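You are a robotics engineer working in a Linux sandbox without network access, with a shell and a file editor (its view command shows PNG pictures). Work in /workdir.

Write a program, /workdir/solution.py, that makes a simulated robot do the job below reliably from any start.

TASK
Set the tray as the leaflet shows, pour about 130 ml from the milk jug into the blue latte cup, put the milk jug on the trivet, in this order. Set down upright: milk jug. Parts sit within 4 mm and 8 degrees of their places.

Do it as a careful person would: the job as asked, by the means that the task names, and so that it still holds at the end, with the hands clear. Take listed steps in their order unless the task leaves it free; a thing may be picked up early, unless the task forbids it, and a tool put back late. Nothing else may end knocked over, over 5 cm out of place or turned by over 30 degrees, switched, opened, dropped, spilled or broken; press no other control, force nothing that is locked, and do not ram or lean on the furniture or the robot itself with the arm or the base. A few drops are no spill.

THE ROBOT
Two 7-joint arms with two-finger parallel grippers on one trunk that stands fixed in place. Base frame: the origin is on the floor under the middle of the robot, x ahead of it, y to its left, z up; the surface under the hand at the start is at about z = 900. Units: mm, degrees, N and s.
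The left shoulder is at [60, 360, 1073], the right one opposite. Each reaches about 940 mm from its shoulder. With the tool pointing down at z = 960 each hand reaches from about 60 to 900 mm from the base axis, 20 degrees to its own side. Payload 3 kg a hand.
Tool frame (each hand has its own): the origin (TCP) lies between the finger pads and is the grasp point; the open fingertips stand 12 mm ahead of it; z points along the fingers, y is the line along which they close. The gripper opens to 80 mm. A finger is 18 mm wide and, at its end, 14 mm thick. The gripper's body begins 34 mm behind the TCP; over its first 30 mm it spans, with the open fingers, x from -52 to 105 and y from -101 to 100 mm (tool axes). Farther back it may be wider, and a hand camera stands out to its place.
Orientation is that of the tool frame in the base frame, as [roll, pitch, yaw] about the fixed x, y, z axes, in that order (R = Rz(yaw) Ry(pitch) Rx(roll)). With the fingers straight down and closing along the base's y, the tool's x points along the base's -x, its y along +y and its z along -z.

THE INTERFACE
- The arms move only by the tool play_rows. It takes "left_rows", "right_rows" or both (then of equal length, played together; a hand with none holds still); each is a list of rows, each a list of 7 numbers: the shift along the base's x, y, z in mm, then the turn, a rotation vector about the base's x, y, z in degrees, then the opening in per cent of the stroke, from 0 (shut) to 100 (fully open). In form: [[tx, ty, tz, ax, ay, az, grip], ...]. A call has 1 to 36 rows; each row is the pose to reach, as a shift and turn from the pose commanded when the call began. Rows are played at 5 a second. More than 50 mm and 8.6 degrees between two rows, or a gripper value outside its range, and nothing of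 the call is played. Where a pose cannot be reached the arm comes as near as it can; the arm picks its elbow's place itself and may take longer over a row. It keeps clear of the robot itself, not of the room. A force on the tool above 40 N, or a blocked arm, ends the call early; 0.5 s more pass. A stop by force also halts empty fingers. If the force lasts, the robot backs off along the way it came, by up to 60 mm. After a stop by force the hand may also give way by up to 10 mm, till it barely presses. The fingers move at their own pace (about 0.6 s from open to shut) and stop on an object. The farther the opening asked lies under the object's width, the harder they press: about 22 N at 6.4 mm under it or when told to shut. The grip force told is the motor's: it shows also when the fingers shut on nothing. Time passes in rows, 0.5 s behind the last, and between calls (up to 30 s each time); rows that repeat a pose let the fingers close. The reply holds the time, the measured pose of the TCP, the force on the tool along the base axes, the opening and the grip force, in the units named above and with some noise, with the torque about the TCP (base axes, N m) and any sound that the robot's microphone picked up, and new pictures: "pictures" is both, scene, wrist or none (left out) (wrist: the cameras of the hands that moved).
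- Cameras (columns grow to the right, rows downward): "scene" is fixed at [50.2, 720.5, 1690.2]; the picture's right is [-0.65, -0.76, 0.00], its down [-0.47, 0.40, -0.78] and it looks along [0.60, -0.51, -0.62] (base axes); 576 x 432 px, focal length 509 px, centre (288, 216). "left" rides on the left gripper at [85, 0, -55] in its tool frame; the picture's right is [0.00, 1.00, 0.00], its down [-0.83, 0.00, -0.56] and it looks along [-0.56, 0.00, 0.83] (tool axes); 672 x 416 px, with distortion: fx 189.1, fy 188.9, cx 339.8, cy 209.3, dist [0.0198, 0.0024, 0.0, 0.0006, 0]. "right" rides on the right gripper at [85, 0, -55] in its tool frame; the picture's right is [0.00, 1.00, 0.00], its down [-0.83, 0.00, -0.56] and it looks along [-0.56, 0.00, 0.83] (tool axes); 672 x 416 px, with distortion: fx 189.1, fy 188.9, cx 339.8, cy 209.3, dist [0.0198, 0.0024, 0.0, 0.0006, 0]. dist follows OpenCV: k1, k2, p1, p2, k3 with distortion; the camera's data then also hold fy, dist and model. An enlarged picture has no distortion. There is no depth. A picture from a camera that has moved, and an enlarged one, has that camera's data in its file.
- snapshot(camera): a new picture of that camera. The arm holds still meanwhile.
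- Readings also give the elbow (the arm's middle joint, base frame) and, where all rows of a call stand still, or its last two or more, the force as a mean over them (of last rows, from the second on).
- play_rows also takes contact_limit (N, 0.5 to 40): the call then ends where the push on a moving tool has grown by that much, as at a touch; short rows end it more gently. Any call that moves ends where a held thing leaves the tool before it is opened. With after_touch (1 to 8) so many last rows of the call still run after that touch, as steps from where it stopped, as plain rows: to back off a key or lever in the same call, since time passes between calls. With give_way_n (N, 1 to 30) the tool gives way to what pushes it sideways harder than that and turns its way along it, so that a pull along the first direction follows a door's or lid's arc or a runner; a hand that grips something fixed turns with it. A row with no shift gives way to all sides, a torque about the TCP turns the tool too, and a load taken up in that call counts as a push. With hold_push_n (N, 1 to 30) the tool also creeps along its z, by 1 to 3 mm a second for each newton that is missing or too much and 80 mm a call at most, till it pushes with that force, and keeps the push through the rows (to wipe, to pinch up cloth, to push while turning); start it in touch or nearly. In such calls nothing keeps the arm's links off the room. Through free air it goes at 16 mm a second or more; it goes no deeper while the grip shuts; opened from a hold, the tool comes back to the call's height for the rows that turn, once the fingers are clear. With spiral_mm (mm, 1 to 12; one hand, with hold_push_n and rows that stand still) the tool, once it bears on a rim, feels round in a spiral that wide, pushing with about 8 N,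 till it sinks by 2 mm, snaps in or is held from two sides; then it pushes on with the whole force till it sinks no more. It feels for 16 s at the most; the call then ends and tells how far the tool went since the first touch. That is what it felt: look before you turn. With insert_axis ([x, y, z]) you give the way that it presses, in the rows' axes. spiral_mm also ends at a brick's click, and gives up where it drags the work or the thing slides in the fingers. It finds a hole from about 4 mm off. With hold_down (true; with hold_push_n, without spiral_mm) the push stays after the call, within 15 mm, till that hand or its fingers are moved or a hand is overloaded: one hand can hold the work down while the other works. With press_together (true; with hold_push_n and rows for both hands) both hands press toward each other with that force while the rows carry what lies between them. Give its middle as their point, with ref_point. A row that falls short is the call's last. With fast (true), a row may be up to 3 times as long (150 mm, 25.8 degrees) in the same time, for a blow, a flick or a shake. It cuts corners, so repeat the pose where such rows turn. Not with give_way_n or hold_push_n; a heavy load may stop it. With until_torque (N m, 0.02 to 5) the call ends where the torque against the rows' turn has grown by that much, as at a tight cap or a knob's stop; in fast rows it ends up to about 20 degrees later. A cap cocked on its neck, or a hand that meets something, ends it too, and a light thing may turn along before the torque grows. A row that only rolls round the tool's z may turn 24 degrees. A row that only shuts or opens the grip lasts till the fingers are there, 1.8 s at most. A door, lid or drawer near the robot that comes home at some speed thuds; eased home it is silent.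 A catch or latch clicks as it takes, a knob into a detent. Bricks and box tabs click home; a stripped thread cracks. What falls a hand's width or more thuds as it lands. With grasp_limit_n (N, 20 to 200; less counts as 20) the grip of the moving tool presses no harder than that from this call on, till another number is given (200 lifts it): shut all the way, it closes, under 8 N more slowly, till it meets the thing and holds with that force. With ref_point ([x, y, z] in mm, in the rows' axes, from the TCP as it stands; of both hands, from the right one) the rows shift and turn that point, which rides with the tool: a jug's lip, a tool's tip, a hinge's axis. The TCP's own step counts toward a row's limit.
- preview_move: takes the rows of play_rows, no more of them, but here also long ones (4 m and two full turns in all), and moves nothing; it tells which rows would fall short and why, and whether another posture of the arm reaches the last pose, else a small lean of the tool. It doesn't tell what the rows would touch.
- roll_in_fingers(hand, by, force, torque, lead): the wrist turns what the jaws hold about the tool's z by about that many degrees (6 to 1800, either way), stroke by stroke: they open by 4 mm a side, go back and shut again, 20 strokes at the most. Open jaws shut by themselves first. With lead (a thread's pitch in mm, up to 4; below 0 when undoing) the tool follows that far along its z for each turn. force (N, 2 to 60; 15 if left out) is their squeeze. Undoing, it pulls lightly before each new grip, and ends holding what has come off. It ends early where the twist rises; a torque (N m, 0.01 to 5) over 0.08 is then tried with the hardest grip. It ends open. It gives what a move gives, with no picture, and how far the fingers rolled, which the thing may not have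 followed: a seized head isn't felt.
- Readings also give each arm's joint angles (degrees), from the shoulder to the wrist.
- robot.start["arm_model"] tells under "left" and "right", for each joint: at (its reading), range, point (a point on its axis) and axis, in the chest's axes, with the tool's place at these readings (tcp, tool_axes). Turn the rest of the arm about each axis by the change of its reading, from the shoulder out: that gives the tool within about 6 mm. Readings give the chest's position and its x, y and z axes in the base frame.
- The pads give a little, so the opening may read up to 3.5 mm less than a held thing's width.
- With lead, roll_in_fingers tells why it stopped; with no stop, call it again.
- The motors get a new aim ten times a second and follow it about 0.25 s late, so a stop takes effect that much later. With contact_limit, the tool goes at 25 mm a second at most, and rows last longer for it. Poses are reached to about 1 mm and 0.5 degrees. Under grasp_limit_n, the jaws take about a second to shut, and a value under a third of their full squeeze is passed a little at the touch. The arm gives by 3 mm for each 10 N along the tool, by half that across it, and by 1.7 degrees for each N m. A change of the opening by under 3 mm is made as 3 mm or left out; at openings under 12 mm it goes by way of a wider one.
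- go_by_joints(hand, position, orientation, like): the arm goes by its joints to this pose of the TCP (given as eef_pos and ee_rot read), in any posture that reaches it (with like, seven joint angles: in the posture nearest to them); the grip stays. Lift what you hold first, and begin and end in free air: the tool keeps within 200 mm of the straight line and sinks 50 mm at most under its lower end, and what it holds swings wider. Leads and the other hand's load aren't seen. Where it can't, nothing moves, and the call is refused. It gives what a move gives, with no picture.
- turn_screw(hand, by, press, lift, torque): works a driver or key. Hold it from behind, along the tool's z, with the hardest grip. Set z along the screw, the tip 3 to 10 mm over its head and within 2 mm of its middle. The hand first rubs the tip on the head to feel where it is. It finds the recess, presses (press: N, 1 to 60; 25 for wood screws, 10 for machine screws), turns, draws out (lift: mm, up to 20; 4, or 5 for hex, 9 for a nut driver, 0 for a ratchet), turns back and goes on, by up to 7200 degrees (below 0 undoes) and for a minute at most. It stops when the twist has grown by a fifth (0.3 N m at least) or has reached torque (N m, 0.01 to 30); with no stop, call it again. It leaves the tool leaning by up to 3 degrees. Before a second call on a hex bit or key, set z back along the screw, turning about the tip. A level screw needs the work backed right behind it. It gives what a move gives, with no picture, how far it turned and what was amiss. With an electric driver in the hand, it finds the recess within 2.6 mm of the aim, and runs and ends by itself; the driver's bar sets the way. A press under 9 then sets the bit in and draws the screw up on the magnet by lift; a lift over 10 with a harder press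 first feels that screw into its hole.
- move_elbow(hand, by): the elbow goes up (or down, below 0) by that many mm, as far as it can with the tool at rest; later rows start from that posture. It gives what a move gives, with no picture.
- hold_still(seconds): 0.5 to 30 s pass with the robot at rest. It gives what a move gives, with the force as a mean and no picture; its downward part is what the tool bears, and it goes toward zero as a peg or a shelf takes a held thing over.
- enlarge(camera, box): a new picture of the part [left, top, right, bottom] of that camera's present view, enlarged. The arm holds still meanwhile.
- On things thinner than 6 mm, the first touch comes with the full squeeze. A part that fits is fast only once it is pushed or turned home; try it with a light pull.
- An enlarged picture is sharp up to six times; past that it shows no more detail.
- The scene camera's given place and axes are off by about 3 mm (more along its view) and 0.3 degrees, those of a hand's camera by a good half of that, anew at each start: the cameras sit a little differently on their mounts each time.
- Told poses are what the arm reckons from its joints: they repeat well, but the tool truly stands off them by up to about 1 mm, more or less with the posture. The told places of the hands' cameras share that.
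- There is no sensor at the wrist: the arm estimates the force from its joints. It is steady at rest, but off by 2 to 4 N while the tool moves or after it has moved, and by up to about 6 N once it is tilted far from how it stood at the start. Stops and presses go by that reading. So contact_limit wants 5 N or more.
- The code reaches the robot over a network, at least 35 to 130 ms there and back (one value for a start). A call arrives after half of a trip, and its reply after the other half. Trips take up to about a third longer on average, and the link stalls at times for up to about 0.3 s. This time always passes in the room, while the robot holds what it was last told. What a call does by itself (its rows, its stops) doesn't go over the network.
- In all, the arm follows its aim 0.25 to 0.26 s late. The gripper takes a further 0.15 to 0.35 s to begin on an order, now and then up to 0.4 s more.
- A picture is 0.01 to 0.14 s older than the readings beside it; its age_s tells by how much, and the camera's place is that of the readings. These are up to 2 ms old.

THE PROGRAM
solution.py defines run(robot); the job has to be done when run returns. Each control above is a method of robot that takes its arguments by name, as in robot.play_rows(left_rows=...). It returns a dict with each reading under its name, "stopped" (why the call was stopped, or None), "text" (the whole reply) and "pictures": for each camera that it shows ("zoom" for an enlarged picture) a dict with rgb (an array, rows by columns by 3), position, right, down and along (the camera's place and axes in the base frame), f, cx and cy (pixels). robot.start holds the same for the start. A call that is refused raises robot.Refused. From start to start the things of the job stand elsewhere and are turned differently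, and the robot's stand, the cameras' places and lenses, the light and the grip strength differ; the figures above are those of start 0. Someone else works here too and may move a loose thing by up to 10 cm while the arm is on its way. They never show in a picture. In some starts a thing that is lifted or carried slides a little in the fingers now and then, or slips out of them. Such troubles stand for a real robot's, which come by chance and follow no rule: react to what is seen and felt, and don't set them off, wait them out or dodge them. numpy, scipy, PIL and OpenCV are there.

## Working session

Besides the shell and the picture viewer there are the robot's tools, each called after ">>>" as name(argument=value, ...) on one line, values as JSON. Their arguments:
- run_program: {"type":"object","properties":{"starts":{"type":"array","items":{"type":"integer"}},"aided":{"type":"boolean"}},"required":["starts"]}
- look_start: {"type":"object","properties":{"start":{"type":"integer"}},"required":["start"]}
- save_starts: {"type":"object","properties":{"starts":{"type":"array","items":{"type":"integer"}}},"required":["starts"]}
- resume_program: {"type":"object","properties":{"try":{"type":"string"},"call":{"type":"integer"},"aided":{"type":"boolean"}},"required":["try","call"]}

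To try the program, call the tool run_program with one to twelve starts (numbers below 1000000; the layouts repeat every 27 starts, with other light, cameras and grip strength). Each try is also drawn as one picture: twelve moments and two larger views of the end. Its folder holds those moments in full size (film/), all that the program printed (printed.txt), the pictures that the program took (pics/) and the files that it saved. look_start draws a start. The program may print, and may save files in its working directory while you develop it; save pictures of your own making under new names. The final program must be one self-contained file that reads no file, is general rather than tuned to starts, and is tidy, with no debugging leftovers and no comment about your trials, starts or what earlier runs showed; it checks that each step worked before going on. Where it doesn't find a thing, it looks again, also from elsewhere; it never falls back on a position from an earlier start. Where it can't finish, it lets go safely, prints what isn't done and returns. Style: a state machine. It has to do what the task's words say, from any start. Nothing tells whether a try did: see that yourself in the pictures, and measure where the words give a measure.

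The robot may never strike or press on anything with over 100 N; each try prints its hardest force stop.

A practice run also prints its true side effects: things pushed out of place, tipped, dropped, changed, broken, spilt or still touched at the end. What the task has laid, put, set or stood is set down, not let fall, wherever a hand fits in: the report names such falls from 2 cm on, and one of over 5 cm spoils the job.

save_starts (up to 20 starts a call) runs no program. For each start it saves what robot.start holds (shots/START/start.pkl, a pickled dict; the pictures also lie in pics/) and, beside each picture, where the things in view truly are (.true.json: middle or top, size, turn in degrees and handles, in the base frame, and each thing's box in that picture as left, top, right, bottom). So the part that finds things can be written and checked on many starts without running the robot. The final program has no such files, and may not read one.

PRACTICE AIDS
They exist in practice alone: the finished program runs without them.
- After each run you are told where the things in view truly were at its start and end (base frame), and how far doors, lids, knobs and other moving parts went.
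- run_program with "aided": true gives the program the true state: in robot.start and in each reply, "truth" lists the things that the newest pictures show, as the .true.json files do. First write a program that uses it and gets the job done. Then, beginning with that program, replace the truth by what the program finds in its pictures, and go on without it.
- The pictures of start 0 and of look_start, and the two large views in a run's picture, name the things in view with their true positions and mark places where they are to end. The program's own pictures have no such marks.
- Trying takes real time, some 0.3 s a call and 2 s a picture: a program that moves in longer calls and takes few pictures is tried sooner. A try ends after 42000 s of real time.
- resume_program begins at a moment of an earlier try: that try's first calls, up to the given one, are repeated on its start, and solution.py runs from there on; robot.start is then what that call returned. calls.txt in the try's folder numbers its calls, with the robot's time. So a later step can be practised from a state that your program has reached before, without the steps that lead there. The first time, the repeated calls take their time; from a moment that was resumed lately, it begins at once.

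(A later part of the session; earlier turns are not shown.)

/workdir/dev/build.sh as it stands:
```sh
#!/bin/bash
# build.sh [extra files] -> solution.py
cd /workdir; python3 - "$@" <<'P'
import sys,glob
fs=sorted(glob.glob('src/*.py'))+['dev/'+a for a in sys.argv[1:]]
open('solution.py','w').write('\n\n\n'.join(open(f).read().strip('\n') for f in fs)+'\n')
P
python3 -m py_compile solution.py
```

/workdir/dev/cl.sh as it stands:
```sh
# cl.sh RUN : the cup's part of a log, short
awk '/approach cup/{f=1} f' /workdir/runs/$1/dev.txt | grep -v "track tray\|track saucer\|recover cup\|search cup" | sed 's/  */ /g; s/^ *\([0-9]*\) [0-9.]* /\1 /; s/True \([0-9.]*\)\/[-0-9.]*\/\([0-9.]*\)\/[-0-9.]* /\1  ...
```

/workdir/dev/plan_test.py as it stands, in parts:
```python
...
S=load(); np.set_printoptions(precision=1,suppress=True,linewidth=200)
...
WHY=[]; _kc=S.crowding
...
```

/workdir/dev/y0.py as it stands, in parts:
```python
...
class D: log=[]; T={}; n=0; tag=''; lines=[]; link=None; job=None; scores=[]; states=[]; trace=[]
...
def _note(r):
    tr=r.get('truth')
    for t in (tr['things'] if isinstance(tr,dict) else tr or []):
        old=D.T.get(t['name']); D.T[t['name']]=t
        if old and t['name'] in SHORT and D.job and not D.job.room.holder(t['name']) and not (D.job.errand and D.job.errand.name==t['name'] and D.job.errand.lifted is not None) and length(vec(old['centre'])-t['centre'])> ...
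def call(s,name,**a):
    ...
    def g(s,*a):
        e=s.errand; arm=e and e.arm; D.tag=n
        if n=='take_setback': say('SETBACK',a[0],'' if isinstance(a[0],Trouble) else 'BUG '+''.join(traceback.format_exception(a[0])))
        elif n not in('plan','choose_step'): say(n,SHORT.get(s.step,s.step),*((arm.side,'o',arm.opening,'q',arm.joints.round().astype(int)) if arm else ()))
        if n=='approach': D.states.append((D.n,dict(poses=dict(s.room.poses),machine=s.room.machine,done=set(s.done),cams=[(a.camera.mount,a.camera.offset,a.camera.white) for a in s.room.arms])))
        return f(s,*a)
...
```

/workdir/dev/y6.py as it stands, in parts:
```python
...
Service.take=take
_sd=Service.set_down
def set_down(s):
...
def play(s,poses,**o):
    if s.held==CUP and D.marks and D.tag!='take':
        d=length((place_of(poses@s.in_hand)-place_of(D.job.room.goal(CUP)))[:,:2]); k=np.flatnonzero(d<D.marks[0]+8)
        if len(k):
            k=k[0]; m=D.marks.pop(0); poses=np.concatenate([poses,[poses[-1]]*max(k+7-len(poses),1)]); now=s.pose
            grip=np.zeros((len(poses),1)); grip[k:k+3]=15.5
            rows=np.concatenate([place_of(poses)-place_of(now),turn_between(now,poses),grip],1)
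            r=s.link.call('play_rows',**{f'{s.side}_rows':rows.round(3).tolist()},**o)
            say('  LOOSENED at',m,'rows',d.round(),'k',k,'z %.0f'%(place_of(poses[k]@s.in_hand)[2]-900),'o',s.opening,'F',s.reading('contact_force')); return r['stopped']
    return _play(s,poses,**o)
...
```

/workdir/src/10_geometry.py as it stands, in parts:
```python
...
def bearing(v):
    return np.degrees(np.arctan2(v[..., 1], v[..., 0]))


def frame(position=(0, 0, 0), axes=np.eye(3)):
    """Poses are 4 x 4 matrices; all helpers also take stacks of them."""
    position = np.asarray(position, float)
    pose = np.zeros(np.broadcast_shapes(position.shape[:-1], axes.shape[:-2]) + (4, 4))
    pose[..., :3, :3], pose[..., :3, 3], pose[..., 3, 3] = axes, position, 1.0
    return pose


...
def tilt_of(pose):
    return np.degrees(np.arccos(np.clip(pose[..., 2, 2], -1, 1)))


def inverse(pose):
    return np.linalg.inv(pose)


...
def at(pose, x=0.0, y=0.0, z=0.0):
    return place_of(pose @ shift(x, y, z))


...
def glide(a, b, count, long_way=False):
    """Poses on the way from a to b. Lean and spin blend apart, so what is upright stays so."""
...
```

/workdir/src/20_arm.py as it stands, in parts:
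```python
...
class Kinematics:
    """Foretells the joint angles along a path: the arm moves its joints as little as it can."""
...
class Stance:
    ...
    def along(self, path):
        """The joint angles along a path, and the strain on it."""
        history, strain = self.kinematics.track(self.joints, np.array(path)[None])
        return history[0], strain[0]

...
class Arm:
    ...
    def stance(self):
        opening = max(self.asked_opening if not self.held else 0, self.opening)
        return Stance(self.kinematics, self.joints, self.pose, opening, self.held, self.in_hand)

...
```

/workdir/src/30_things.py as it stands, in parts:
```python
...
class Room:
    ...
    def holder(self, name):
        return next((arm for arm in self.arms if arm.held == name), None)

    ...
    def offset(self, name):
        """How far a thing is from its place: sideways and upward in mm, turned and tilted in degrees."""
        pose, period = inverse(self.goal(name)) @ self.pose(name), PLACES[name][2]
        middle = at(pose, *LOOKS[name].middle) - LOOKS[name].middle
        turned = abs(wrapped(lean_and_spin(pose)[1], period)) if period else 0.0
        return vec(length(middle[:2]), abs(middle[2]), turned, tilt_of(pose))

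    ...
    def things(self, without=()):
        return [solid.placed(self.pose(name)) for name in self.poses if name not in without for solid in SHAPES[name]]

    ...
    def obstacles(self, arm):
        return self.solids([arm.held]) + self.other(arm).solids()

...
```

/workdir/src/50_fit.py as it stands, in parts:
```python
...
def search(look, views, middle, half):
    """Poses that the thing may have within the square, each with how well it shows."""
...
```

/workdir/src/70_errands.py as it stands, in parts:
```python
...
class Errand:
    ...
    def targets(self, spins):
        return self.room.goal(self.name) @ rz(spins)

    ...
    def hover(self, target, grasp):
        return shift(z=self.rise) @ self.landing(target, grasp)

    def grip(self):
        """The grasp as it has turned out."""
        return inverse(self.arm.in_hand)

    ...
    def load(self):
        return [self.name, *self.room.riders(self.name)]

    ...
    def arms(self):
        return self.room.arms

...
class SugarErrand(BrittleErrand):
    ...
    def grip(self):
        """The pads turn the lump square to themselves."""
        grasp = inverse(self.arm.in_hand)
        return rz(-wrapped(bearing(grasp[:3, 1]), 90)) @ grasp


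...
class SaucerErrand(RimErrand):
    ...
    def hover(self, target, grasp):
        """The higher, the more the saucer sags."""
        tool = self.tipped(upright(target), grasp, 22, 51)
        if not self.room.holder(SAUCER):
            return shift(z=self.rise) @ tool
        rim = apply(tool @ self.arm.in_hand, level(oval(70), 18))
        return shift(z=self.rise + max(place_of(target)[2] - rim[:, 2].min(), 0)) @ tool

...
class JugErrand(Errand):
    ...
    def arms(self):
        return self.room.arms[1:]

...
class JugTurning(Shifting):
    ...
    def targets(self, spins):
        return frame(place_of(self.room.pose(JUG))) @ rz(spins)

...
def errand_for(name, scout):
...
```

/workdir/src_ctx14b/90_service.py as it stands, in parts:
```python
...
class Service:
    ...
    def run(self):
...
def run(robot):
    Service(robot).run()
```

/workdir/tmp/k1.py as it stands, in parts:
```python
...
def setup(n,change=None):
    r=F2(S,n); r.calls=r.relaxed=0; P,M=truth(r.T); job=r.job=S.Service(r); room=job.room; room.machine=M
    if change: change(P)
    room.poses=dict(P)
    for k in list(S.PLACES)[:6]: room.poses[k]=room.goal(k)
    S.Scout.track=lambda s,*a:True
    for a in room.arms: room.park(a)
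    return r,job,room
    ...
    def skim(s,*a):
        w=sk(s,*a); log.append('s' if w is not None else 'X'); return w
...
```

```bash
cd /workdir && cat > dev/cs.py <<'EOF'
# cs.py RUN [from call]: one short item per cup event
import re,sys
L=open(f'/workdir/runs/{sys.argv[1]}/dev.txt').read().split('\n'); on=False; out=[]; lo=int(sys.argv[2]) if sys.argv[2:] else 0; hi=int(sys.argv[3]) if sys.argv[3:] else 9999
for l in L:
    if not l.strip() or not l.split()[0].isdigit(): continue
    n=int(l.split()[0]); on|='approach cup' in l
    if not on or not lo<=n<=hi: continue
    l=re.sub(r' +',' ',l)
    if 'approach cup' in l: out.append(f"\n{n} APPR {l.split('cup ')[1][0]}")
    elif 'LOOSENED' in l: m=re.search(r'at (\d+) .* z (\S+) o (\S+)',l); out.append(f'{n} LOOSE{m[1]} z{m[2]} o{m[3]}')
    elif 'track cup' in l:
        m=re.search(r'cup (\w+) (\w+) .*moved (\S+) err \[(.*)\] tilt (\S+) yaw (\S+)',l); e=sum(float(x)**2 for x in m[4].split())**.5
        if m[2]!='True' or float(m[3])>2.5 or e>3.5 or m[1]=='lr': out.append(f"{m[1]}{'' if m[2]=='True' else m[2]} m{float(m[3]):.0f} e{e:.0f} t{m[5]} y{float(m[6]):.0f}")
    elif 'TRUTH MOVED' in l: m=re.search(r'MOVED (\w+) \[(.*)\] \[(.*)\] .*tilt (\d+)',l); out.append(f"{n} {m[1].upper()} {m[3].replace('.0','').replace(' ','')} T{m[4]}")
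    elif 'SETBACK' in l: out.append('!'+('shift' if 'shifted' in l else f'{n} '+l.split('SETBACK')[1].replace('the blue latte cup','').strip()[-24:]))
    elif 'set_down' in l: out.append(f'{n} SET')
    elif 'placed' in l: out.append(l[l.index('placed'):])
print('; '.join(out))
EOF
python3 dev/cs.py 049_start10 0 500; python3 dev/cs.py 049_start26
```

```text
103 APPR l; 119 LOOSE135 z14 o5.7; l m21 e1 t1.4/1 y-6; !shift; 
141 APPR l; 156 LOOSE122 z20 o5.7; l m13 e1 t4.5/5 y-5; !shift; !172 the left arm fell short; !196 the left arm fell short; !223 the left arm fell short; 
227 APPR l; 248 SAUCER 585,259,925 T8; 248 LOOSE85 z36 o5.5; l m21 e1 t6.0/6 y-3; !shift; l m5 e2 t4.2/4 y-3; !shift; 
267 APPR l; 278 LOOSE150 z6 o5.5; l m6 e2 t1.0/1 y-10; !shift; 289 SAUCER 588,259,931 T20; 289 LOOSE55 z36 o4.4; l m17 e4 t2.3/2 y-14; !shift; l m0 e4 t2.3/2 y-14; 292 SAUCER 584,259,926 T8; l m0 e4 t2.0/2 y-14; l m1 e4 t1.4/1 y-14; l m1 e4 t0.9/1 y-14; l m0 e4 t1.1/1 y-14; l m1 e4 t0.2/0 y-15; 
305 APPR l; l m0 e4 t0.2/0 y-15; l m1 e4 t0.3/0 y-15; l m0 e5 t0.7/1 y-16; l m0 e4 t0.6/0 y-16; l m0 e4 t0.3/0 y-16; l m0 e5 t0.7/1 y-15; 321 LOOSE98 z36 o4.6; l m20 e5 t3.2/3 y-19; !shift; l m0 e5 t3.2/3 y-19; l m0 e6 t2.8/3 y-19; l m0 e5 t1.6/2 y-19; l m1 e6 t0.8/1 y-19; l m0 e6 t0.4/0 y-19; l m1 e6 t0.9/1 y-19; l m1 e5 t1.2/1 y-19; l m1 e5 t0.4/0 y-19; 
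341 APPR l; l m0 e5 t0.3/0 y-19; l m2 e5 t0.3/1 y-20; l m0 e6 t0.2/0 y-20; l m0 e5 t0.3/1 y-19; l m0 e6 t0.3/1 y-20; l m0 e6 t0.3/0 y-20; 358 LOOSE110 z30 o5.7; l m16 e7 t0.8/1 y-25; !shift; l m0 e7 t0.8/1 y-25; l m0 e7 t0.7/1 y-25; l m0 e7 t0.9/1 y-25; l m0 e7 t0.1/0 y-25; l m0 e7 t0.4/0 y-25; l m1 e7 t0.1/0 y-25; l m1 e7 t0.5/1 y-25; 372 SET; lr m0 e7 t0.3/0 y-25; lr m0 e7 t0.2/0 y-25; lrFalse m0 e7 t0.1/8 y-23; lrFalse m0 e8 t0.0/8 y-23; placed cup False [13.4 0.9 23.9 8.3] TRUE [-5.1 -6. 1. ] yaw 23.0 tilt 8; !408 doesn't sit right; 
408 APPR r; !shift; 427 SET; lr m0 e0 t0.3/1 y0; lrFalse m0 e14 t0.1/8 y2; lrFalse m0 e13 t0.1/8 y2; placed cup False [16.3 1.2 3.2 7.5] TRUE [-6.6 -8.6 1. ] yaw -2.0 tilt 8; !464 doesn't sit right; 
464 APPR l; 474 CUP 596,268,956 T4; l m4 e1 t3.6/3 y3; l m4 e2 t3.5/3 y4; !shift; 481 SET; lr m0 e1 t0.1/1 y3; lr m11 e5 t0.4/7 y1; placed cup False [10.6 3.5 2.5 0.4] TRUE [-2.6 -5. 1. ] yaw -4.0 tilt 7

96 APPR l; 113 LOOSE135 z13 o4.7; l m20 e2 t0.3/0 y-3; !shift; l m4 e1 t3.0/3 y-3; !shift; 
138 APPR l; 153 LOOSE122 z21 o5.9; l m17 e2 t7.9/8 y-3; !shift; l m7 e2 t4.5/5 y-5; !shift; l m4 e1 t0.3/0 y0; 
174 APPR l; 192 SAUCER 584,314,926 T9; 192 LOOSE85 z37 o5.4; l m23 e1 t6.5/7 y-5; !shift; 195 SAUCER 581,315,926 T10; l m8 e2 t3.9/4 y-5; !shift; 
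211 APPR l; 222 LOOSE150 z6 o5.8; l m6 e3 t0.3/0 y-7; !shift; 233 SAUCER 584,314,931 T20; 233 LOOSE55 z37 o5.4; l m18 e2 t2.1/2 y-7; !shift; 236 SAUCER 581,315,926 T10; l m6 e3 t0.0/0 y-13; 
249 APPR l; l m2 e5 t1.0/1 y-14; l m0 e5 t0.9/1 y-15; l m1 e4 t1.2/1 y-14; l m0 e5 t0.8/1 y-14; l m0 e4 t0.8/1 y-14; 265 LOOSE98 z37 o4.1; l m22 e6 t3.1/3 y-17; !shift; l m0 e6 t3.1/3 y-17; l m2 e5 t2.1/2 y-18; l m1 e6 t1.1/1 y-18; l m7 e4 t4.6/5 y-15; !shift; l m0 e4 t4.7/5 y-15; l m0 e4 t2.4/3 y-15; l m0 e5 t0.3/1 y-15; l m0 e4 t0.4/0 y-16; l m0 e5 t0.3/0 y-16; 
286 APPR l; l m0 e5 t0.3/0 y-16; l m1 e5 t0.2/1 y-16; l m0 e5 t0.1/1 y-16; l m0 e5 t0.6/1 y-16; l m0 e5 t0.0/0 y-15; l m0 e5 t0.6/1 y-15; 303 LOOSE110 z28 o4.7; l m14 e5 t1.0/1 y-16; !shift; l m0 e5 t1.0/1 y-16; l m0 e4 t1.0/1 y-15; l m0 e5 t0.8/1 y-16; l m0 e4 t0.4/1 y-16; l m0 e5 t0.1/0 y-15; l m0 e5 t0.3/0 y-16; l m0 e5 t0.3/0 y-16; 317 SET; !322 ucer is not where it was; lr m0 e5 t0.4/1 y-16; !326 s no way to the place of; l m0 e5 t0.4/1 y-16; !328 s no way to the place of; l m0 e5 t0.4/1 y-16; 
348 APPR l; !352 s no room for that grasp; 
354 APPR l; 385 SET; lr m1 e1 t0.3/1 y0; lr m1 e1 t0.1/0 y0; placed cup False [ 1.1 0. 17.7 0.1] TRUE [ 1.3 -0.1 0. ] yaw 18.0 tilt 0; lr m1 e2 t0.2/0 y-0; placed cup False [ 1.4 0. 17.5 0.2] TRUE [ 1.3 -0.1 0. ] yaw 18.0 tilt 0; !406 doesn't sit right; 
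406 APPR l; !418 s no way to the place of; !420 s no way to the place of; !422 s no way to the place of; !424 s no way to the place of; !441 there is no way to take
```

```bash
cd /workdir && bash dev/build.sh && cat > tmp/k6.py <<'EOF'
import sys; sys.path.insert(0,'/workdir/tmp')
from k1 import *
import plan_test as pt, logs, re
pt.V=2
def at_call(run,call,L=None):
    n=int(run.split('start')[1]); L=L or logs.load(run); e=[x for x in L if x['call']<=call][-1]
    r,job,room=setup(n%27); st=pickle.load(open(f'/workdir/runs/{run}/start.pkl','rb'))
    m=re.search(r'machine True \[(.*?)\]',open(f'/workdir/runs/{run}/dev.txt').read()); room.machine=S.frame([float(x) for x in m[1].split()])
    room.arms[0].link.readings.update(e['state']); r.r.update(e['state']); room.poses=dict(e['beliefs'])
    for a,h in zip(room.arms,e['held']):
        a.kinematics=r.K[a.side]=S.Kinematics(st,a.side)
        if h: a.held=h; a.in_hand=S.inverse(a.pose)@e['beliefs'][h]
    return r,job,room
if __name__=='__main__':
    L=logs.load(sys.argv[1])
    for c in sys.argv[2:]:
        r,job,room=at_call(sys.argv[1],int(c),L); arm=room.holder(S.CUP); e=job.errand=S.errand_for(S.CUP,job.scout); e.arm=arm; g=e.grasp=e.grip(); pm=S.at(g,z=4)
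        print(c,arm.side,arm.joints,'z %.0f spin %.0f tilt %.0f'%(pm[2],S.bearing(pm),S.tilt_of(g@S.EMPTY)),room.offset(S.CUP),'saucer',room.offset(S.SAUCER))
        goal=e.hover(e.targets(0.),g); H,st=arm.stance.along(S.glide(arm.pose,goal,10)); print('  end',H[-1],st)
        pt.WHY.clear(); w=arm.stance.skim(goal,room.obstacles(arm)[1:],room.things([S.CUP,S.JUG]),5); print('  ',w is not None,pt.WHY[:2])
EOF
python3 tmp/k6.py 049_start26 327 419; grep "track saucer" runs/049_start{10,26}/dev.txt | awk '$2>300' | sed 's/  */ /g' | cut -d' ' -f2,7- | head; grep -h -A7 "set_down cup" runs/03[359]_*/dev.txt | grep "track saucer" | sed 's/  */ /g' | cut -d' ' -f6- | cut -c1-90 | head -20
```

```text
327 left [ -7.7  -7.9   9.2 142.   37.3  40.7  65.6] z 59 spin 95 tilt 25 [15.1 12.2  0.   0.4] saucer [10.1  6.   0.   9.9]
  end [ -8.  -10.9   8.7 144.4  37.2  41.4  65.1] 0.0002118676045515698
   False ['r0.0 solid [682. 663. 974.] [165. 265. 100.] ends -6 -11 min -11@64', 'r0.0 solid [682. 663. 974.] [165. 265. 100.] ends -6 -11 min -27@35']
419 left [ -0.1   8.6  11.5 121.5 -11.9  56.1  41. ] z 44 spin -177 tilt 9 [ 0.7  4.4 19.4  1. ] saucer [10.3  6.1  0.  10.1]
  end [ -0.8   3.8  12.8 126.1 -11.6  53.6  22.1] 0.0
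   False ['r0.0 solid [682. 663. 974.] [165. 265. 100.] ends -10 -12 min -12@42', 'r0.0 solid [682. 663. 974.] [165. 265. 100.] ends -10 -12 min -12@64']
604.7 True 0.43/0.07/0.82/0.26 moved 11.5 err [-0.4 -0.3 -0.9] tilt 8.5/8 
614.2 True 0.82/0.26/0.82/0.26 moved 0.3 err [-0.2 -0.2 -0.9] tilt 8.3/8 
688.6 True 0.79/0.28/0.79/0.28 moved 0.3 err [ 0.3 0.1 -0.9] tilt 8.0/8 
787.5 True 0.79/0.29/0.79/0.29 moved 2.9 err [ 0.6 -0.9 0.2] tilt 7.4/7 
846.5 True 0.78/0.24/0.77/0.24 moved 1.0 err [-0.4 -0.3 -0.2] tilt 7.6/7 
902.9 True 0.80/0.25/0.80/0.25 moved 0.1 err [-0.5 -0.4 -0.2] tilt 7.5/7 
961.7 True 0.76/0.30/0.75/0.29 moved 1.1 err [-0.8 -0.4 -0.1] tilt 6.9/7 
979.5 True 0.76/0.27/0.76/0.27 moved 0.2 err [-0.3 -0.8 0.1] tilt 6.9/7 
525.6 True 0.38/0.05/0.77/0.23 moved 14.4 err [-0.4 0.5 0.8] tilt 9.9/10 
691.4 True 0.73/0.19/0.73/0.18 moved 0.4 err [-0.4 0.7 0.9] tilt 10.0/10 
lr True 0.81/0.24/0.80/0.24 moved 0.6 err [-0.1 0.8 0.9] tilt 0.2/0 
lr True 0.80/0.26/0.80/0.26 moved 1.1 err [ 0.2 -0.6 0. ] tilt 0.2/0 
lr True 0.82/0.27/0.83/0.27 moved 0.4 err [-1.2 1. -0.5] tilt 0.1/0 
lr True 0.60/0.16/0.63/0.17 moved 1.7 err [ 0. -0.6 -0.3] tilt 1.6/0 
lr True 0.83/0.24/0.84/0.24 moved 0.4 err [ 0.1 -0.4 0.4] tilt 0.7/0 
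lr True 0.81/0.27/0.82/0.27 moved 0.6 err [-0.7 -0.1 0. ] tilt 0.2/0 
lr True 0.84/0.27/0.84/0.27 moved 0.1 err [-0.4 -0.5 0.5] tilt 0.1/0 
lr True 0.78/0.23/0.79/0.23 moved 0.7 err [ 0.2 -0.1 0.3] tilt 0.5/0 
lr True 0.80/0.23/0.80/0.23 moved 0.3 err [-0.9 0.2 0.3] tilt 0.6/0 
lr True 0.82/0.27/0.82/0.27 moved 0.5 err [-1.4 0.7 -0.7] tilt 0.1/0 
lr True 0.79/0.26/0.79/0.26 moved 0.3 err [-0.1 -0.3 -0.3] tilt 0.5/0 
lr True 0.80/0.24/0.81/0.24 moved 0.6 err [-0.2 -1.4 -0.1] tilt 0.8/0 
lr True 0.82/0.24/0.82/0.24 moved 0.5 err [0.4 1. 0.1] tilt 0.3/0 
lr True 0.80/0.27/0.81/0.27 moved 1.0 err [ 0.4 -0.2 0.2] tilt 0.2/0 
lr True 0.81/0.23/0.81/0.23 moved 0.7 err [-0.1 -0.2 1.1] tilt 0.4/0 
lr True 0.81/0.27/0.81/0.27 moved 1.7 err [ 0.3 -0.5 0.1] tilt 0.1/0 
lr True 0.81/0.27/0.81/0.27 moved 0.4 err [-0.2 0.1 0.6] tilt 0.4/0 
lr True 0.81/0.26/0.81/0.26 moved 1.4 err [-0.5 -1.5 0.2] tilt 0.6/0 
```

```bash
cd /workdir && cp -r src src_ctx15a && wc -l src/*.py && cat src/70_errands.py
```

```text
    11 src/00_head.py
   216 src/10_geometry.py
   317 src/20_arm.py
   155 src/30_things.py
   129 src/40_views.py
   280 src/50_fit.py
    71 src/55_looks.py
   192 src/60_scout.py
   613 src/70_errands.py
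   133 src/80_pour.py
   199 src/90_service.py
  2316 total
# ---------------------------------------------------------------- moving things

GENTLE_GRIP, FIRM_GRIP = 20, 200


class Errand:
    """Takes a thing from where it is to its place. A grasp is the pose of the tool in the thing's frame."""

    stops = (45, 15)                # how far short of the grasp the hand stops to look
    rise = 25                       # how high the thing is lifted, and hovers over its place
    sink = 0.5                      # how far below its place it is lowered, if it touches nothing
    pace = 0.8
    is_bulky = False                # whether it takes both cameras to tell how the thing lies in the hand
    leeway = (2.8, 3.5, 4.5, 5.0)   # as Room.offset, for the thing to count as in its place

    def __init__(self, name, scout, grasps, dislike, opening, widths):
        self.name, self.scout, self.room = name, scout, scout.room
        self.grasps, self.dislike, self.opening, self.widths = grasps, dislike, opening, widths
        self.base, _, period = PLACES.get(name, (None, None, 360))
        self.ground = TRAY if self.base in PLACES else self.base
        self.spins = np.arange(0.0, 360, period or 20)
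        self.arm = self.grasp = self.spin = self.origin = self.lifted = None
        self.engaged = self.shut = self.helped = False
        self.slack = 0.0    # how far the hand may reach into the things' margins
        self.hitches = 0    # how often something has gone wrong with this grasp

    # The poses of the tool. Those at the pick and at the landing also take stacks of grasps.

    def resting_pose(self):
        """The thing's pose without the pictures' noise: a slight slant, or lying deeper than its place's floor."""
        pose, middle = self.room.pose(self.name), LOOKS[self.name].middle
        if self.name in self.room.riders(self.base):
            pose = shift(z=max(self.room.goal(self.name)[2, 3] - pose[2, 3], 0)) @ pose
        return upright(pose @ frame(middle)) @ frame(-middle) if tilt_of(pose) < 8 else pose

    def targets(self, spins):
        return self.room.goal(self.name) @ rz(spins)

    def pick(self, pose, grasp):
        return pose @ grasp

    def lift(self, pose, grasp):
        return [shift(z=self.rise) @ pose @ grasp]

    def landing(self, target, grasp):
        """As low as the fingers can go without meeting what the thing goes on."""
        lowest = apply(target @ grasp, hand_skin(self.widths[1]))[..., 2].min(-1)
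        return shift(z=np.maximum(self.room.top(self.base) + 1 - lowest, 0)) @ target @ grasp

    def hover(self, target, grasp):
        return shift(z=self.rise) @ self.landing(target, grasp)

    def grip(self):
        """The grasp as it has turned out."""
        return inverse(self.arm.in_hand)

    # Planning

    def load(self):
        return [self.name, *self.room.riders(self.name)]

    def awkwardness(self, tools, opening):
        """Grows as the hand comes close to things and as its camera sinks; infinite where it doesn't fit."""
        skin = apply(tools, hand_skin(opening))
        gap, lowest = clearance(self.room.solids(self.load())[1:], skin), skin[..., 2].min(-1)
        cost = (0.6 / (1 + np.abs(gap)) + 0.4 * np.maximum(BOARD_TOP + 1.5 - lowest, 0)
                + 1.5 * np.maximum(-tools[:, 2, 0], 0))
        return np.where((gap > -self.slack) & (lowest > COUNTER_TOP + 1), cost, np.inf)

    def options(self, arm, dislike):
        """The arm's best grasps, each with its cost and the target that suits it best."""
        rate, targets = arm.kinematics.rate, self.targets(self.spins)
        picks = self.pick(self.resting_pose(), self.grasps)
        costs = dislike + self.awkwardness(picks, self.opening)
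        costs = costs + 0.5 * self.awkwardness(picks @ shift(z=-self.stops[0]), self.opening)
        free = varied(costs, 400)
        if len(free) == 0:
            return []
        strain, joints = rate(arm.joints, picks[free])
        costs = costs[free] + strain
        best = varied(costs, 1200 // len(targets))
        if len(best) == 0:
            return []
        which, target = [g.astype(int) for g in grid(best, range(len(targets)))]
        grasps = self.grasps[free[which]]
        landings = self.landing(targets[target], grasps)
        costs = costs[which] + self.awkwardness(landings, self.widths[1] + 8)
        costs = (costs + rate(joints[which], landings, inverse(grasps))[0]).reshape(len(best), -1)
        return [(costs[i].min(), arm, self.grasps[free[best[i]]], targets[np.argmin(costs[i])])
                for i in cheapest(costs.min(1), 30)]

    def route(self, stance, goal, solids):
        """The way for the loaded hand."""
        return stance.route(goal, solids)

    def is_feasible(self, arm, grasp, target):
        """Whether there are free ways to the thing and on to its place."""
        pose = self.resting_pose()
        pick, lift = self.pick(pose, grasp), self.lift(pose, grasp)
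        stance = Stance(arm.kinematics, arm.joints, arm.pose, self.opening)
        way = stance.route(pick @ shift(z=-self.stops[0]), self.room.solids())
        if way is None:
            return False
        joints, strain = stance.along([*way, pick, *lift])
        if not np.isfinite(strain):
            return False
        loaded = Stance(arm.kinematics, joints[-1], lift[-1], self.widths[1], self.name, inverse(grasp))
        way = self.route(loaded, self.hover(target, grasp), self.room.solids(self.load()))
        return way is not None and np.isfinite(loaded.along([*way, self.landing(target, grasp)])[1])

    def arms(self):
        return self.room.arms

    def plan(self, setbacks):
        """Chooses the arm and the grasp; after setbacks, not the same again. Returns whether there is one."""
        dislike = self.dislike + 0.15 * setbacks * np.random.default_rng(setbacks).random(len(self.grasps))
        options = [option for arm in self.arms() for option in self.options(arm, dislike)]
        for _, arm, grasp, target in sorted(options, key=lambda option: option[0]):
            if self.is_feasible(arm, grasp, target):
                self.arm, self.grasp = arm, grasp
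                return True
        return False

    # Doing

    def make_room(self):
        self.helped = False
        self.room.park(self.room.other(self.arm))

    def call_helper(self):
        """Brings up the other hand, so that its camera looks on."""
        if not self.helped:
            self.helped = True
            self.scout.station(place_of(self.room.goal(self.name)), 150, vec(VIEWPOINTS[0][0]))

    def look_at(self, name):
        return self.scout.track(name, self.room.arms if self.helped else [self.arm])

    def watch(self, name, expected):
        """Returns whether a thing shows; raises if it has moved, unless it was missed there before and yet found."""
        seen = self.look_at(name)
        if seen is False and not self.scout.letdowns_at(name, expected):
            raise Lost(name)
        if not near(self.room.pose(name), expected, 14, 25):
            raise Moved(name)
        return bool(seen)

    def free_pick(self):
        """The pick by the newest look at the thing, provided that the hand still fits in there."""
        pick = self.pick(self.resting_pose(), self.grasp)
        if clearance(self.room.solids(self.load())[1:], apply(pick, hand_skin(self.opening))) < -2:
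            raise Trouble(f"the {self.name} leaves no room for that grasp")
        return pick

    def approach(self):
        """Brings the open hand up to the thing, looking at it on the way."""
        arm, planned = self.arm, self.resting_pose()
        arm.asked_opening = self.opening
        way = arm.stance.route(self.pick(planned, self.grasp) @ shift(z=-self.stops[0]), self.room.obstacles(arm))
        if way is None:
            raise Stuck(f"there is no way to the {self.name}")
        far = np.flatnonzero(length(place_of(way) - place_of(way[-1])) > 90)
        if len(far):
            arm.follow(way[:far[-1] + 1])
            self.watch(self.name, planned)
            way = way[far[-1] + 1:]
        arm.follow(way, 0.7)
        seen = self.watch(self.name, planned)
        for stop in self.stops[1:]:
            pick, self.engaged = self.free_pick(), True
            arm.settle_at(pick @ shift(z=-stop))
            seen |= self.watch(self.name, planned)
        if not seen:
            raise Lost(self.name)

    def squeeze(self):
        self.arm.set_opening(0, 5, grasp_limit_n=FIRM_GRIP)

    def close(self):
        arm, pick = self.arm, self.free_pick()
        self.engaged = True
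        arm.settle_at(pick @ shift(z=-self.stops[-1]))
        arm.follow(pick, 0.4, touch=8)
        if not near(arm.pose, pick, 3, 4):
            raise Trouble(f"the fingers met something beside the {self.name}")
        self.shut = True
        self.squeeze()
        if not self.feels_held():
            raise Lost(self.name)
        arm.held, arm.in_hand = self.name, inverse(arm.pose) @ pick @ inverse(self.grasp)

    def take(self):
        self.origin = self.resting_pose()
        self.close()
        self.arm.follow(self.lift(self.origin, self.grasp), self.pace / 3)
        self.lifted, self.engaged = self.arm.pose, False
        self.make_sure()

    def feels_held(self):
        return self.widths[0] <= self.arm.opening <= self.widths[1]

    def holds(self):
        """Whether the thing is in the fingers; notes how it lies there. A thin one has to be seen."""
        if not self.feels_held():
            return False
        seen = self.look_at(self.name)
        planned, actual = [vec(length(p[:2]), p[2]) for p in (place_of(self.grasp), place_of(self.grip()))]
        return self.widths[0] > 0 or bool(seen and length(actual - planned) < 14)

    def make_sure(self):
        if not self.holds():
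            raise Trouble(f"the {self.name} is not in the fingers")

    def way_on(self):
        """The way that brings the thing over its place."""
        arm, grip, targets = self.arm, self.grip(), self.targets(self.spins)
        landings = self.landing(targets, grip)
        strain = np.minimum(arm.kinematics.rate(arm.joints, landings, arm.in_hand)[0], 20)
        for i in cheapest(strain + np.minimum(self.awkwardness(landings, self.widths[1] + 8), 10), 5):
            way = self.route(arm.stance, self.hover(targets[i], grip), self.room.obstacles(arm))
            if way is not None:
                self.spin = self.spins[i]
                return way
        raise Stuck(f"there is no way to the place of the {self.name}")

    def carry(self):
        self.arm.follow(self.way_on(), self.pace)

    def aim(self):
        """Looks at the load and at its place, and lines them up."""
        expected = {name: self.room.pose(name) for name in (self.ground, self.base)}
        if self.is_bulky:
            self.call_helper()
        for _ in range(3):
            if not any([self.watch(name, pose) for name, pose in expected.items()]) and not self.helped:
                self.call_helper()
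                continue
            self.make_sure()
            hover = self.hover(self.targets(self.spin), self.grip())
            if near(self.arm.pose, hover, 7, 7):
                return
            self.arm.settle_at(hover, self.pace / 2)

    def lower(self):
        """Lowers the thing into its place. Returns whether it got all the way down."""
        landing = self.landing(self.targets(self.spin), self.grip())
        self.arm.settle_at(shift(z=10) @ landing, self.pace / 2)
        self.arm.follow(shift(z=-self.sink) @ landing, 0.25, touch=6)
        return place_of(self.arm.pose)[2] < place_of(landing)[2] + 3

    def set_down(self):
        for tries_left in (2, 1, 0):
            self.aim()
            self.engaged = True
            if self.lower() or not tries_left:
                break
            self.arm.follow(shift(z=self.rise) @ self.arm.pose, self.pace / 2)
            self.engaged = False
            self.call_helper()
        self.release(self.targets(self.spin))

    def open_fingers(self):
        self.arm.set_opening(max(self.arm.opening + 10, min(self.opening, 20)), 3)

    def release(self, pose):
        """Opens the hand and draws it back, leaving the thing at that pose."""
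        if self.arm.held:
            self.arm.held, self.arm.in_hand, self.room.poses[self.name] = None, EMPTY, pose
        if self.shut:
            self.shut = False
            self.open_fingers()
        if self.engaged:
            self.engaged = False
            self.arm.follow(self.arm.pose @ shift(z=-self.stops[0]), 0.4)

    def withdraw(self):
        """Takes the load back over the place that it came from."""
        if self.lifted is not None:
            self.make_room()
            self.room.move(self.arm, [self.hover(self.origin, self.grip()), self.lifted], self.pace, self.route)

    def put_back(self):
        """Sets the load down where it came from, or failing that where it is."""
        self.withdraw()
        height = apply(self.arm.pose, self.arm.stance.skin)[:, 2].min() - COUNTER_TOP
        self.engaged = True
        self.arm.follow(shift(z=-height - 2) @ self.arm.pose, 0.25, touch=6)
        self.release(self.room.pose(self.name))

    def is_in_place(self, lenience=1.0):
        return bool((self.room.offset(self.name) <= lenience * vec(self.leeway)).all())

    def check(self):
        """Looks whether the thing sits in its place; if in doubt, once more from above."""
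        if all(self.look_at(name) for name in (self.ground, self.name)) and self.is_in_place():
            return True
        self.scout.review([self.ground, self.name])
        return self.is_in_place()


def across(heights, spins, leans, back=FINGERTIP, x=0.0):
    """Grasps from above that span a thing, and how much each is to be avoided."""
    z, spin, lean = grid(heights, spins, leans)
    return shift(x, 0, z) @ hand_axes(spin, lean) @ shift(z=-back), np.abs(lean) / 100 + np.abs(z - heights[0]) / 12


class BrittleErrand(Errand):
    """Jaws that are told to shut overshoot their limit, so they are sent only a little under the thing's width."""

    def squeeze(self):
        for opening in (self.widths[0], self.widths[0] - 3):
            self.arm.set_opening(opening, 4, grasp_limit_n=GENTLE_GRIP)
            if self.arm.reading("grip_force") > 4:
                break

    def feels_held(self):
        return super().feels_held() and self.arm.reading("grip_force") > 2


class BiscuitErrand(BrittleErrand):
    """The biscuit settles in its dish by itself, and its dome tells little of its tilt."""

    leeway = (5.0, 6.0, 0.0, 25.0)


class SugarErrand(BrittleErrand):
    leeway = (2.3, 3.5, 4.5, 6.0)

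    def grip(self):
        """The pads turn the lump square to themselves."""
        grasp = inverse(self.arm.in_hand)
        return rz(-wrapped(bearing(grasp[:3, 1]), 90)) @ grasp


class RimErrand(Errand):
    """What is too wide to span is pinched by its rim, where it may sag or slide."""

    is_bulky = True
    leg = 65            # how far it is carried between two looks
    play = (8, 6)       # how far it may shift in the fingers on the way, in mm and degrees

    def carry(self):
        """Goes by short legs with a look after each, since a load that has sunk would plough the tray along."""
        arm, way, planned = self.arm, self.way_on(), self.arm.in_hand
        while len(way):
            count = max(1, np.cumprod(length(place_of(way) - place_of(arm.pose)) < self.leg).sum())
            arm.follow(way[:count], self.pace)
            way = way[count:]
            self.make_sure()
            if not near(arm.in_hand, planned, *self.play):
                raise Trouble(f"the {self.name} has shifted in the fingers")


class SaucerErrand(RimErrand):
    """Near the counter the hand can't lie as flat as the saucer's sloping rim. It wedges the rim between its fingers,
    tips the saucer up on the far edge of its foot, and sets it down the same way."""

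    stops = (45, 20)
    rise, pace = 36, 0.6
    leeway = (3.0, 3.5, 0.0, 3.0)
    SLOPE = 73

    def __init__(self, scout):
        spin, roll = grid(ALL_ROUND, (90, -90))
        super().__init__(SAUCER, scout, rz(spin) @ shift(-70, 0, 19.5) @ hand_axes(0, self.SLOPE, roll), 0, 21, (0, 12))

    def tipped(self, pose, grasp, tip, hand_tilt, forward=0.0):
        """The tool's pose with the saucer tipped by that angle, and the rim wedged as far as the hand's tilt needs."""
        spin = rz(bearing(-place_of(grasp)))
        grasp = inverse(spin) @ grasp
        wedge = max(0, self.SLOPE - hand_tilt - tip)
        bite = 13 + 70 + grasp[..., :1, 3]
        gape = bite * np.sin(np.radians(wedge)) + 3 * np.cos(np.radians(wedge)) - 3
        upward = np.sign(grasp[..., 2:3, 1]) * grasp[..., :3, 1]
        wedged = about(at(grasp, z=13) + 1.5 * upward, ry(wedge)) @ frame(-gape / 2 * upward) @ grasp
        return pose @ spin @ shift(x=forward) @ about((30, 0, 0), ry(tip)) @ wedged

    def pick(self, pose, grasp):
        return self.tipped(pose, grasp, 0, 26)

    def lift(self, pose, grasp):
        """A saucer that leans on something loses that lean as it is tipped."""
        poses = glide(pose, shift(z=30 * np.sin(np.radians(tilt_of(pose)))) @ upright(pose), 3)
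        path = [self.tipped(each, grasp, *step) for each, step in zip(poses, ((7, 33), (14, 40), (22, 46)))]
        return path + [self.hover(poses[-1], grasp)]

    def landing(self, target, grasp):
        return self.tipped(target, grasp, 2, 28, 3.2)

    def hover(self, target, grasp):
        """The higher, the more the saucer sags."""
        tool = self.tipped(upright(target), grasp, 22, 51)
        if not self.room.holder(SAUCER):
            return shift(z=self.rise) @ tool
        rim = apply(tool @ self.arm.in_hand, level(oval(70), 18))
        return shift(z=self.rise + max(place_of(target)[2] - rim[:, 2].min(), 0)) @ tool

    def grip(self):
        """The grasp without the saucer's sag, which goes as soon as it touches down."""
        grasp = inverse(self.arm.in_hand)
        axis = unit(np.cross(grasp[:3, 2], UP))
        return about(at(grasp, z=10), turn(axis * (self.SLOPE - tilt_of(grasp @ EMPTY)))) @ grasp

    def take(self):
        """A saucer that sags from the first would drop on the way, so it goes back."""
        super().take()
        self.engaged = not near(inverse(self.arm.in_hand), self.grip(), 8, 7)
        if self.engaged:
            raise Trouble("the saucer sags in the fingers")

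    def lower(self):
        """The foot's far edge goes into the recess first and slides on to its wall."""
        target, grip = self.targets(self.spin), self.grip()
        self.arm.settle_at(shift(z=10) @ self.tipped(target, grip, 20, 48, -3), 0.3)
        path = [self.tipped(target, grip, *step) for step in ((17, 46, -3), (11, 40, 2.4))]
        self.arm.follow(path + [self.landing(target, grip)], 0.15)
        return True

    def open_fingers(self):
        for opening in (14, 19, 24):
            self.arm.set_opening(opening)

    def plan(self, setbacks):
        return not self.room.riders(SAUCER) and super().plan(setbacks)


class CupErrand(RimErrand):
    """The cup would sag on its handle. The fingers reach down its wall as far as the drink allows, and it goes slowly
    and low: should it slip, it lands at once and is still between them."""

    stops = (50,)
    rise, sink, pace, leg, play = 18, 3.0, 0.15, 24, (3.5, 5)
    GAP = 5.0

    def __init__(self, scout):
        heights = np.unique(np.clip((44, 51, 58), scout.room.level + 16, 58))
        z, spin, lean, roll = grid(heights, range(35, 330, 10), (0, 12, -12, 24, -24, 36, -36), (0, 180))
        grasps = rz(spin) @ shift(37 + 0.176 * z, 0, z) @ ry(10) @ hand_axes(90, lean, roll) @ shift(z=-PAD_MIDDLE)
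        fits = clearance(SHAPES[CUP], apply(grasps, HAND_BODY)) > 0
        super().__init__(CUP, scout, grasps[fits], (np.abs(lean) / 100 + (z - heights[0]) / 7)[fits], 34, (1, 10))

    def lift(self, pose, grasp):
        return [shift(z=self.GAP) @ pose @ grasp]

    def route(self, stance, goal, solids):
        """A higher way is the last resort: when no other grasp is left, or the grasp is already chosen."""
        way = stance.skim(goal, solids[1:], self.room.things([CUP, JUG]), self.GAP)
        return stance.route(goal, solids) if way is None and (self.slack or self.arm) else way

    def plan(self, setbacks):
        """As a last resort the cup is turned only part of the way, and the rest once it is on its saucer."""
        turned = yaw_of(inverse(self.room.goal(CUP)) @ self.resting_pose())
        for left_over in (0, 0.5, 1) if self.slack else (0,):
            self.spins = vec([left_over * turned])
            if super().plan(setbacks):
                return True
        return False

    def open_fingers(self):
        self.arm.set_opening(self.opening, 3)


class JugErrand(Errand):
    """The right hand pinches the jug's flat handle from the side, so that it can pour by rolling."""

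    stops = (45, 28)
    rise, sink, pace = 20, 3.0, 0.45
    leeway = (9.0, 5.0, 0.0, 6.0)
    HANDLE_BEARING = 182.0

    def __init__(self, scout):
        grasps = shift(75, 0, 87) @ hand_axes(-90, vec([88]), 180) @ shift(z=-9)
        super().__init__(JUG, scout, grasps, 0, 16, (1.5, 8))

    @classmethod
    def is_ready(cls, room, to_pour=True):
        return abs(wrapped(yaw_of(room.pose(JUG)) - cls.HANDLE_BEARING)) < (15 if to_pour else 40)

    def arms(self):
        return self.room.arms[1:]

    def resting_pose(self):
        """Rather too low than too high, where a finger would meet the top of the handle."""
        pose = super().resting_pose()
        floor = self.room.top(TRIVET) if self.room.riders(TRIVET) else COUNTER_TOP
        return shift(z=np.clip(floor + 1 - pose[2, 3], -4, 0)) @ pose

    def look_at(self, name):
        """The jug hides the trivet from its own hand. The helper's errors are the same for both, and cancel."""
        return self.scout.track(name, [self.room.other(self.arm) if self.helped else self.arm])

    def approach(self):
        """A high elbow leaves the wrist the most room to roll."""
        super().approach()
        self.arm.raise_elbow()
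        self.watch(JUG, self.room.pose(JUG))

    def open_fingers(self):
        """The inner finger sinks, so that it doesn't drag the handle along by its top."""
        super().open_fingers()
        self.arm.follow(shift(z=-10) @ self.arm.pose, 0.25)


class Shifting(Errand):
    """Makes a thing ready for a later step, without lifting it."""

    stops = (35,)

    def lift(self, pose, grasp):
        return glide(pose, self.targets(self.spins)[0], 12) @ grasp

    def landing(self, target, grasp):
        return target @ grasp

    def hover(self, target, grasp):
        return target @ grasp

    def set_down(self):
        self.release(self.room.pose(self.name))


class JugTurning(Shifting):
    """Turns the jug where it stands, by the top of its handle, till the right hand can take it."""

    def __init__(self, scout):
        lean, roll = grid((-20, 0, 20, 40), (0, 180))
        grasps = shift(64, 0, 101) @ hand_axes(180, lean, roll) @ shift(z=-PAD_MIDDLE)
        super().__init__(JUG, scout, grasps, np.abs(lean) / 200, 40, (13, 22))
        self.spins = vec([JugErrand.HANDLE_BEARING])

    def targets(self, spins):
        return frame(place_of(self.room.pose(JUG))) @ rz(spins)

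    def take(self):
        self.close()

    def carry(self):
        self.arm.follow(self.lift(self.room.pose(JUG), self.grip()), 0.5)

    def check(self):
        return self.watch(JUG, self.room.pose(JUG)) and JugErrand.is_ready(self.room)


class TrivetSliding(Shifting):
    """On crumbs the trivet rocks and wanders. The fingertips draw it off them, far enough to shed those that it
    drags along, and part of the way back."""

    LEAST, CLEAR, BACK, PRESS = 44.0, 92.0, 32.0, 3.5

    def __init__(self, scout, crumbs):
        x, lean, spin, roll = grid((0, -34), (0, 15, 30, 42, 54), range(0, 360, 30), (0, 180))
        grasps = shift(x, 0, 8 + 9 * np.sin(np.radians(lean))) @ hand_axes(spin, lean, roll) @ shift(z=-FINGERTIP)
        is_low = apply(grasps, HAND_BODY)[..., 2].min(1) < 20
        super().__init__(TRIVET, scout, grasps, np.where(is_low, np.inf, lean / 100 - x / 200), 24, (24, 24))
        self.away, self.way = place_of(self.resting_pose()) - crumbs, None
        self.out = max(self.LEAST, self.CLEAR - length(self.away)) + self.BACK

    def plan(self, setbacks):
        """Tries the ways that lead from the crumbs and have room for the trivet, first those not out of reach."""
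        turns = np.arange(-48, 49, 12)
        ways = place_of(rz(bearing(self.away) + turns) @ shift(x=1))
        ends = place_of(self.room.poses[TRIVET]) + self.out * ways + 8 * UP
        lack = np.maximum(60 - clearance(self.room.solids([TRIVET])[1:], ends[:, None]), 0)
        costs = np.abs(turns) + np.where(lack < 8, 2 * lack, np.inf) + 30 * np.maximum(ways[:, 0], 0)
        for self.way in ways[cheapest(costs, 6)]:
            if super().plan(setbacks):
                return True
        return False

    def targets(self, spins):
        return frame(self.out * self.way) @ self.resting_pose() @ rz(spins)

    def take(self):
        pick, self.engaged = self.free_pick(), True
        self.arm.settle_at(shift(z=10) @ pick)
        self.arm.follow(shift(z=-self.PRESS) @ pick, 0.15)

    def drag(self, *distances):
        shifts = frame(np.outer(distances, self.way))
        self.arm.follow(shifts @ self.arm.pose, 0.15)
        self.room.poses[TRIVET] = shifts[-1] @ self.resting_pose()

    def carry(self):
        """The trivet is to stay near its old place, so a look tells whether it has to come back further."""
        goal = place_of(self.resting_pose()) + (self.out - self.BACK) * self.way
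        self.drag(self.out, self.out - self.BACK)
        self.look_at(TRIVET)
        excess = (place_of(self.resting_pose()) - goal) @ self.way
        if excess > 1.5:
            self.drag(-excess)

    def check(self):
        expected = self.room.pose(TRIVET)
        self.scout.review([TRIVET])
        return near(self.room.pose(TRIVET), expected, 12, 180)


def errand_for(name, scout):
    if name == SAUCER:
        return SaucerErrand(scout)
    if name == CUP:
        return CupErrand(scout)
    if name == JUG:
        return JugErrand(scout)
    leans = (0, 12, -12, 24, -24, 36, -36)
    grasps, opening, widths = {
        BISCUIT_DISH: (across((22, 25), ALL_ROUND, leans, PAD_MIDDLE), 72, (52, 60)),
        SUGAR_DISH: (across((19, 22), ALL_ROUND, leans, PAD_MIDDLE), 62, (42, 50)),
        BISCUIT: (across((3, 4.5, 6), range(0, 360, 5), (*leans, 48, -48)), 48, (29.4, 36)),
        SUGAR: (across((9, 12), range(0, 360, 90), leans), 30, (12.5, 18)),
        SPOON: (across((2, 4), (0, 180), leans[:3], x=3), 26, (5, 12)),
    }[name]
    return {BISCUIT: BiscuitErrand, SUGAR: SugarErrand}.get(name, Errand)(name, scout, *grasps, opening, widths)
```

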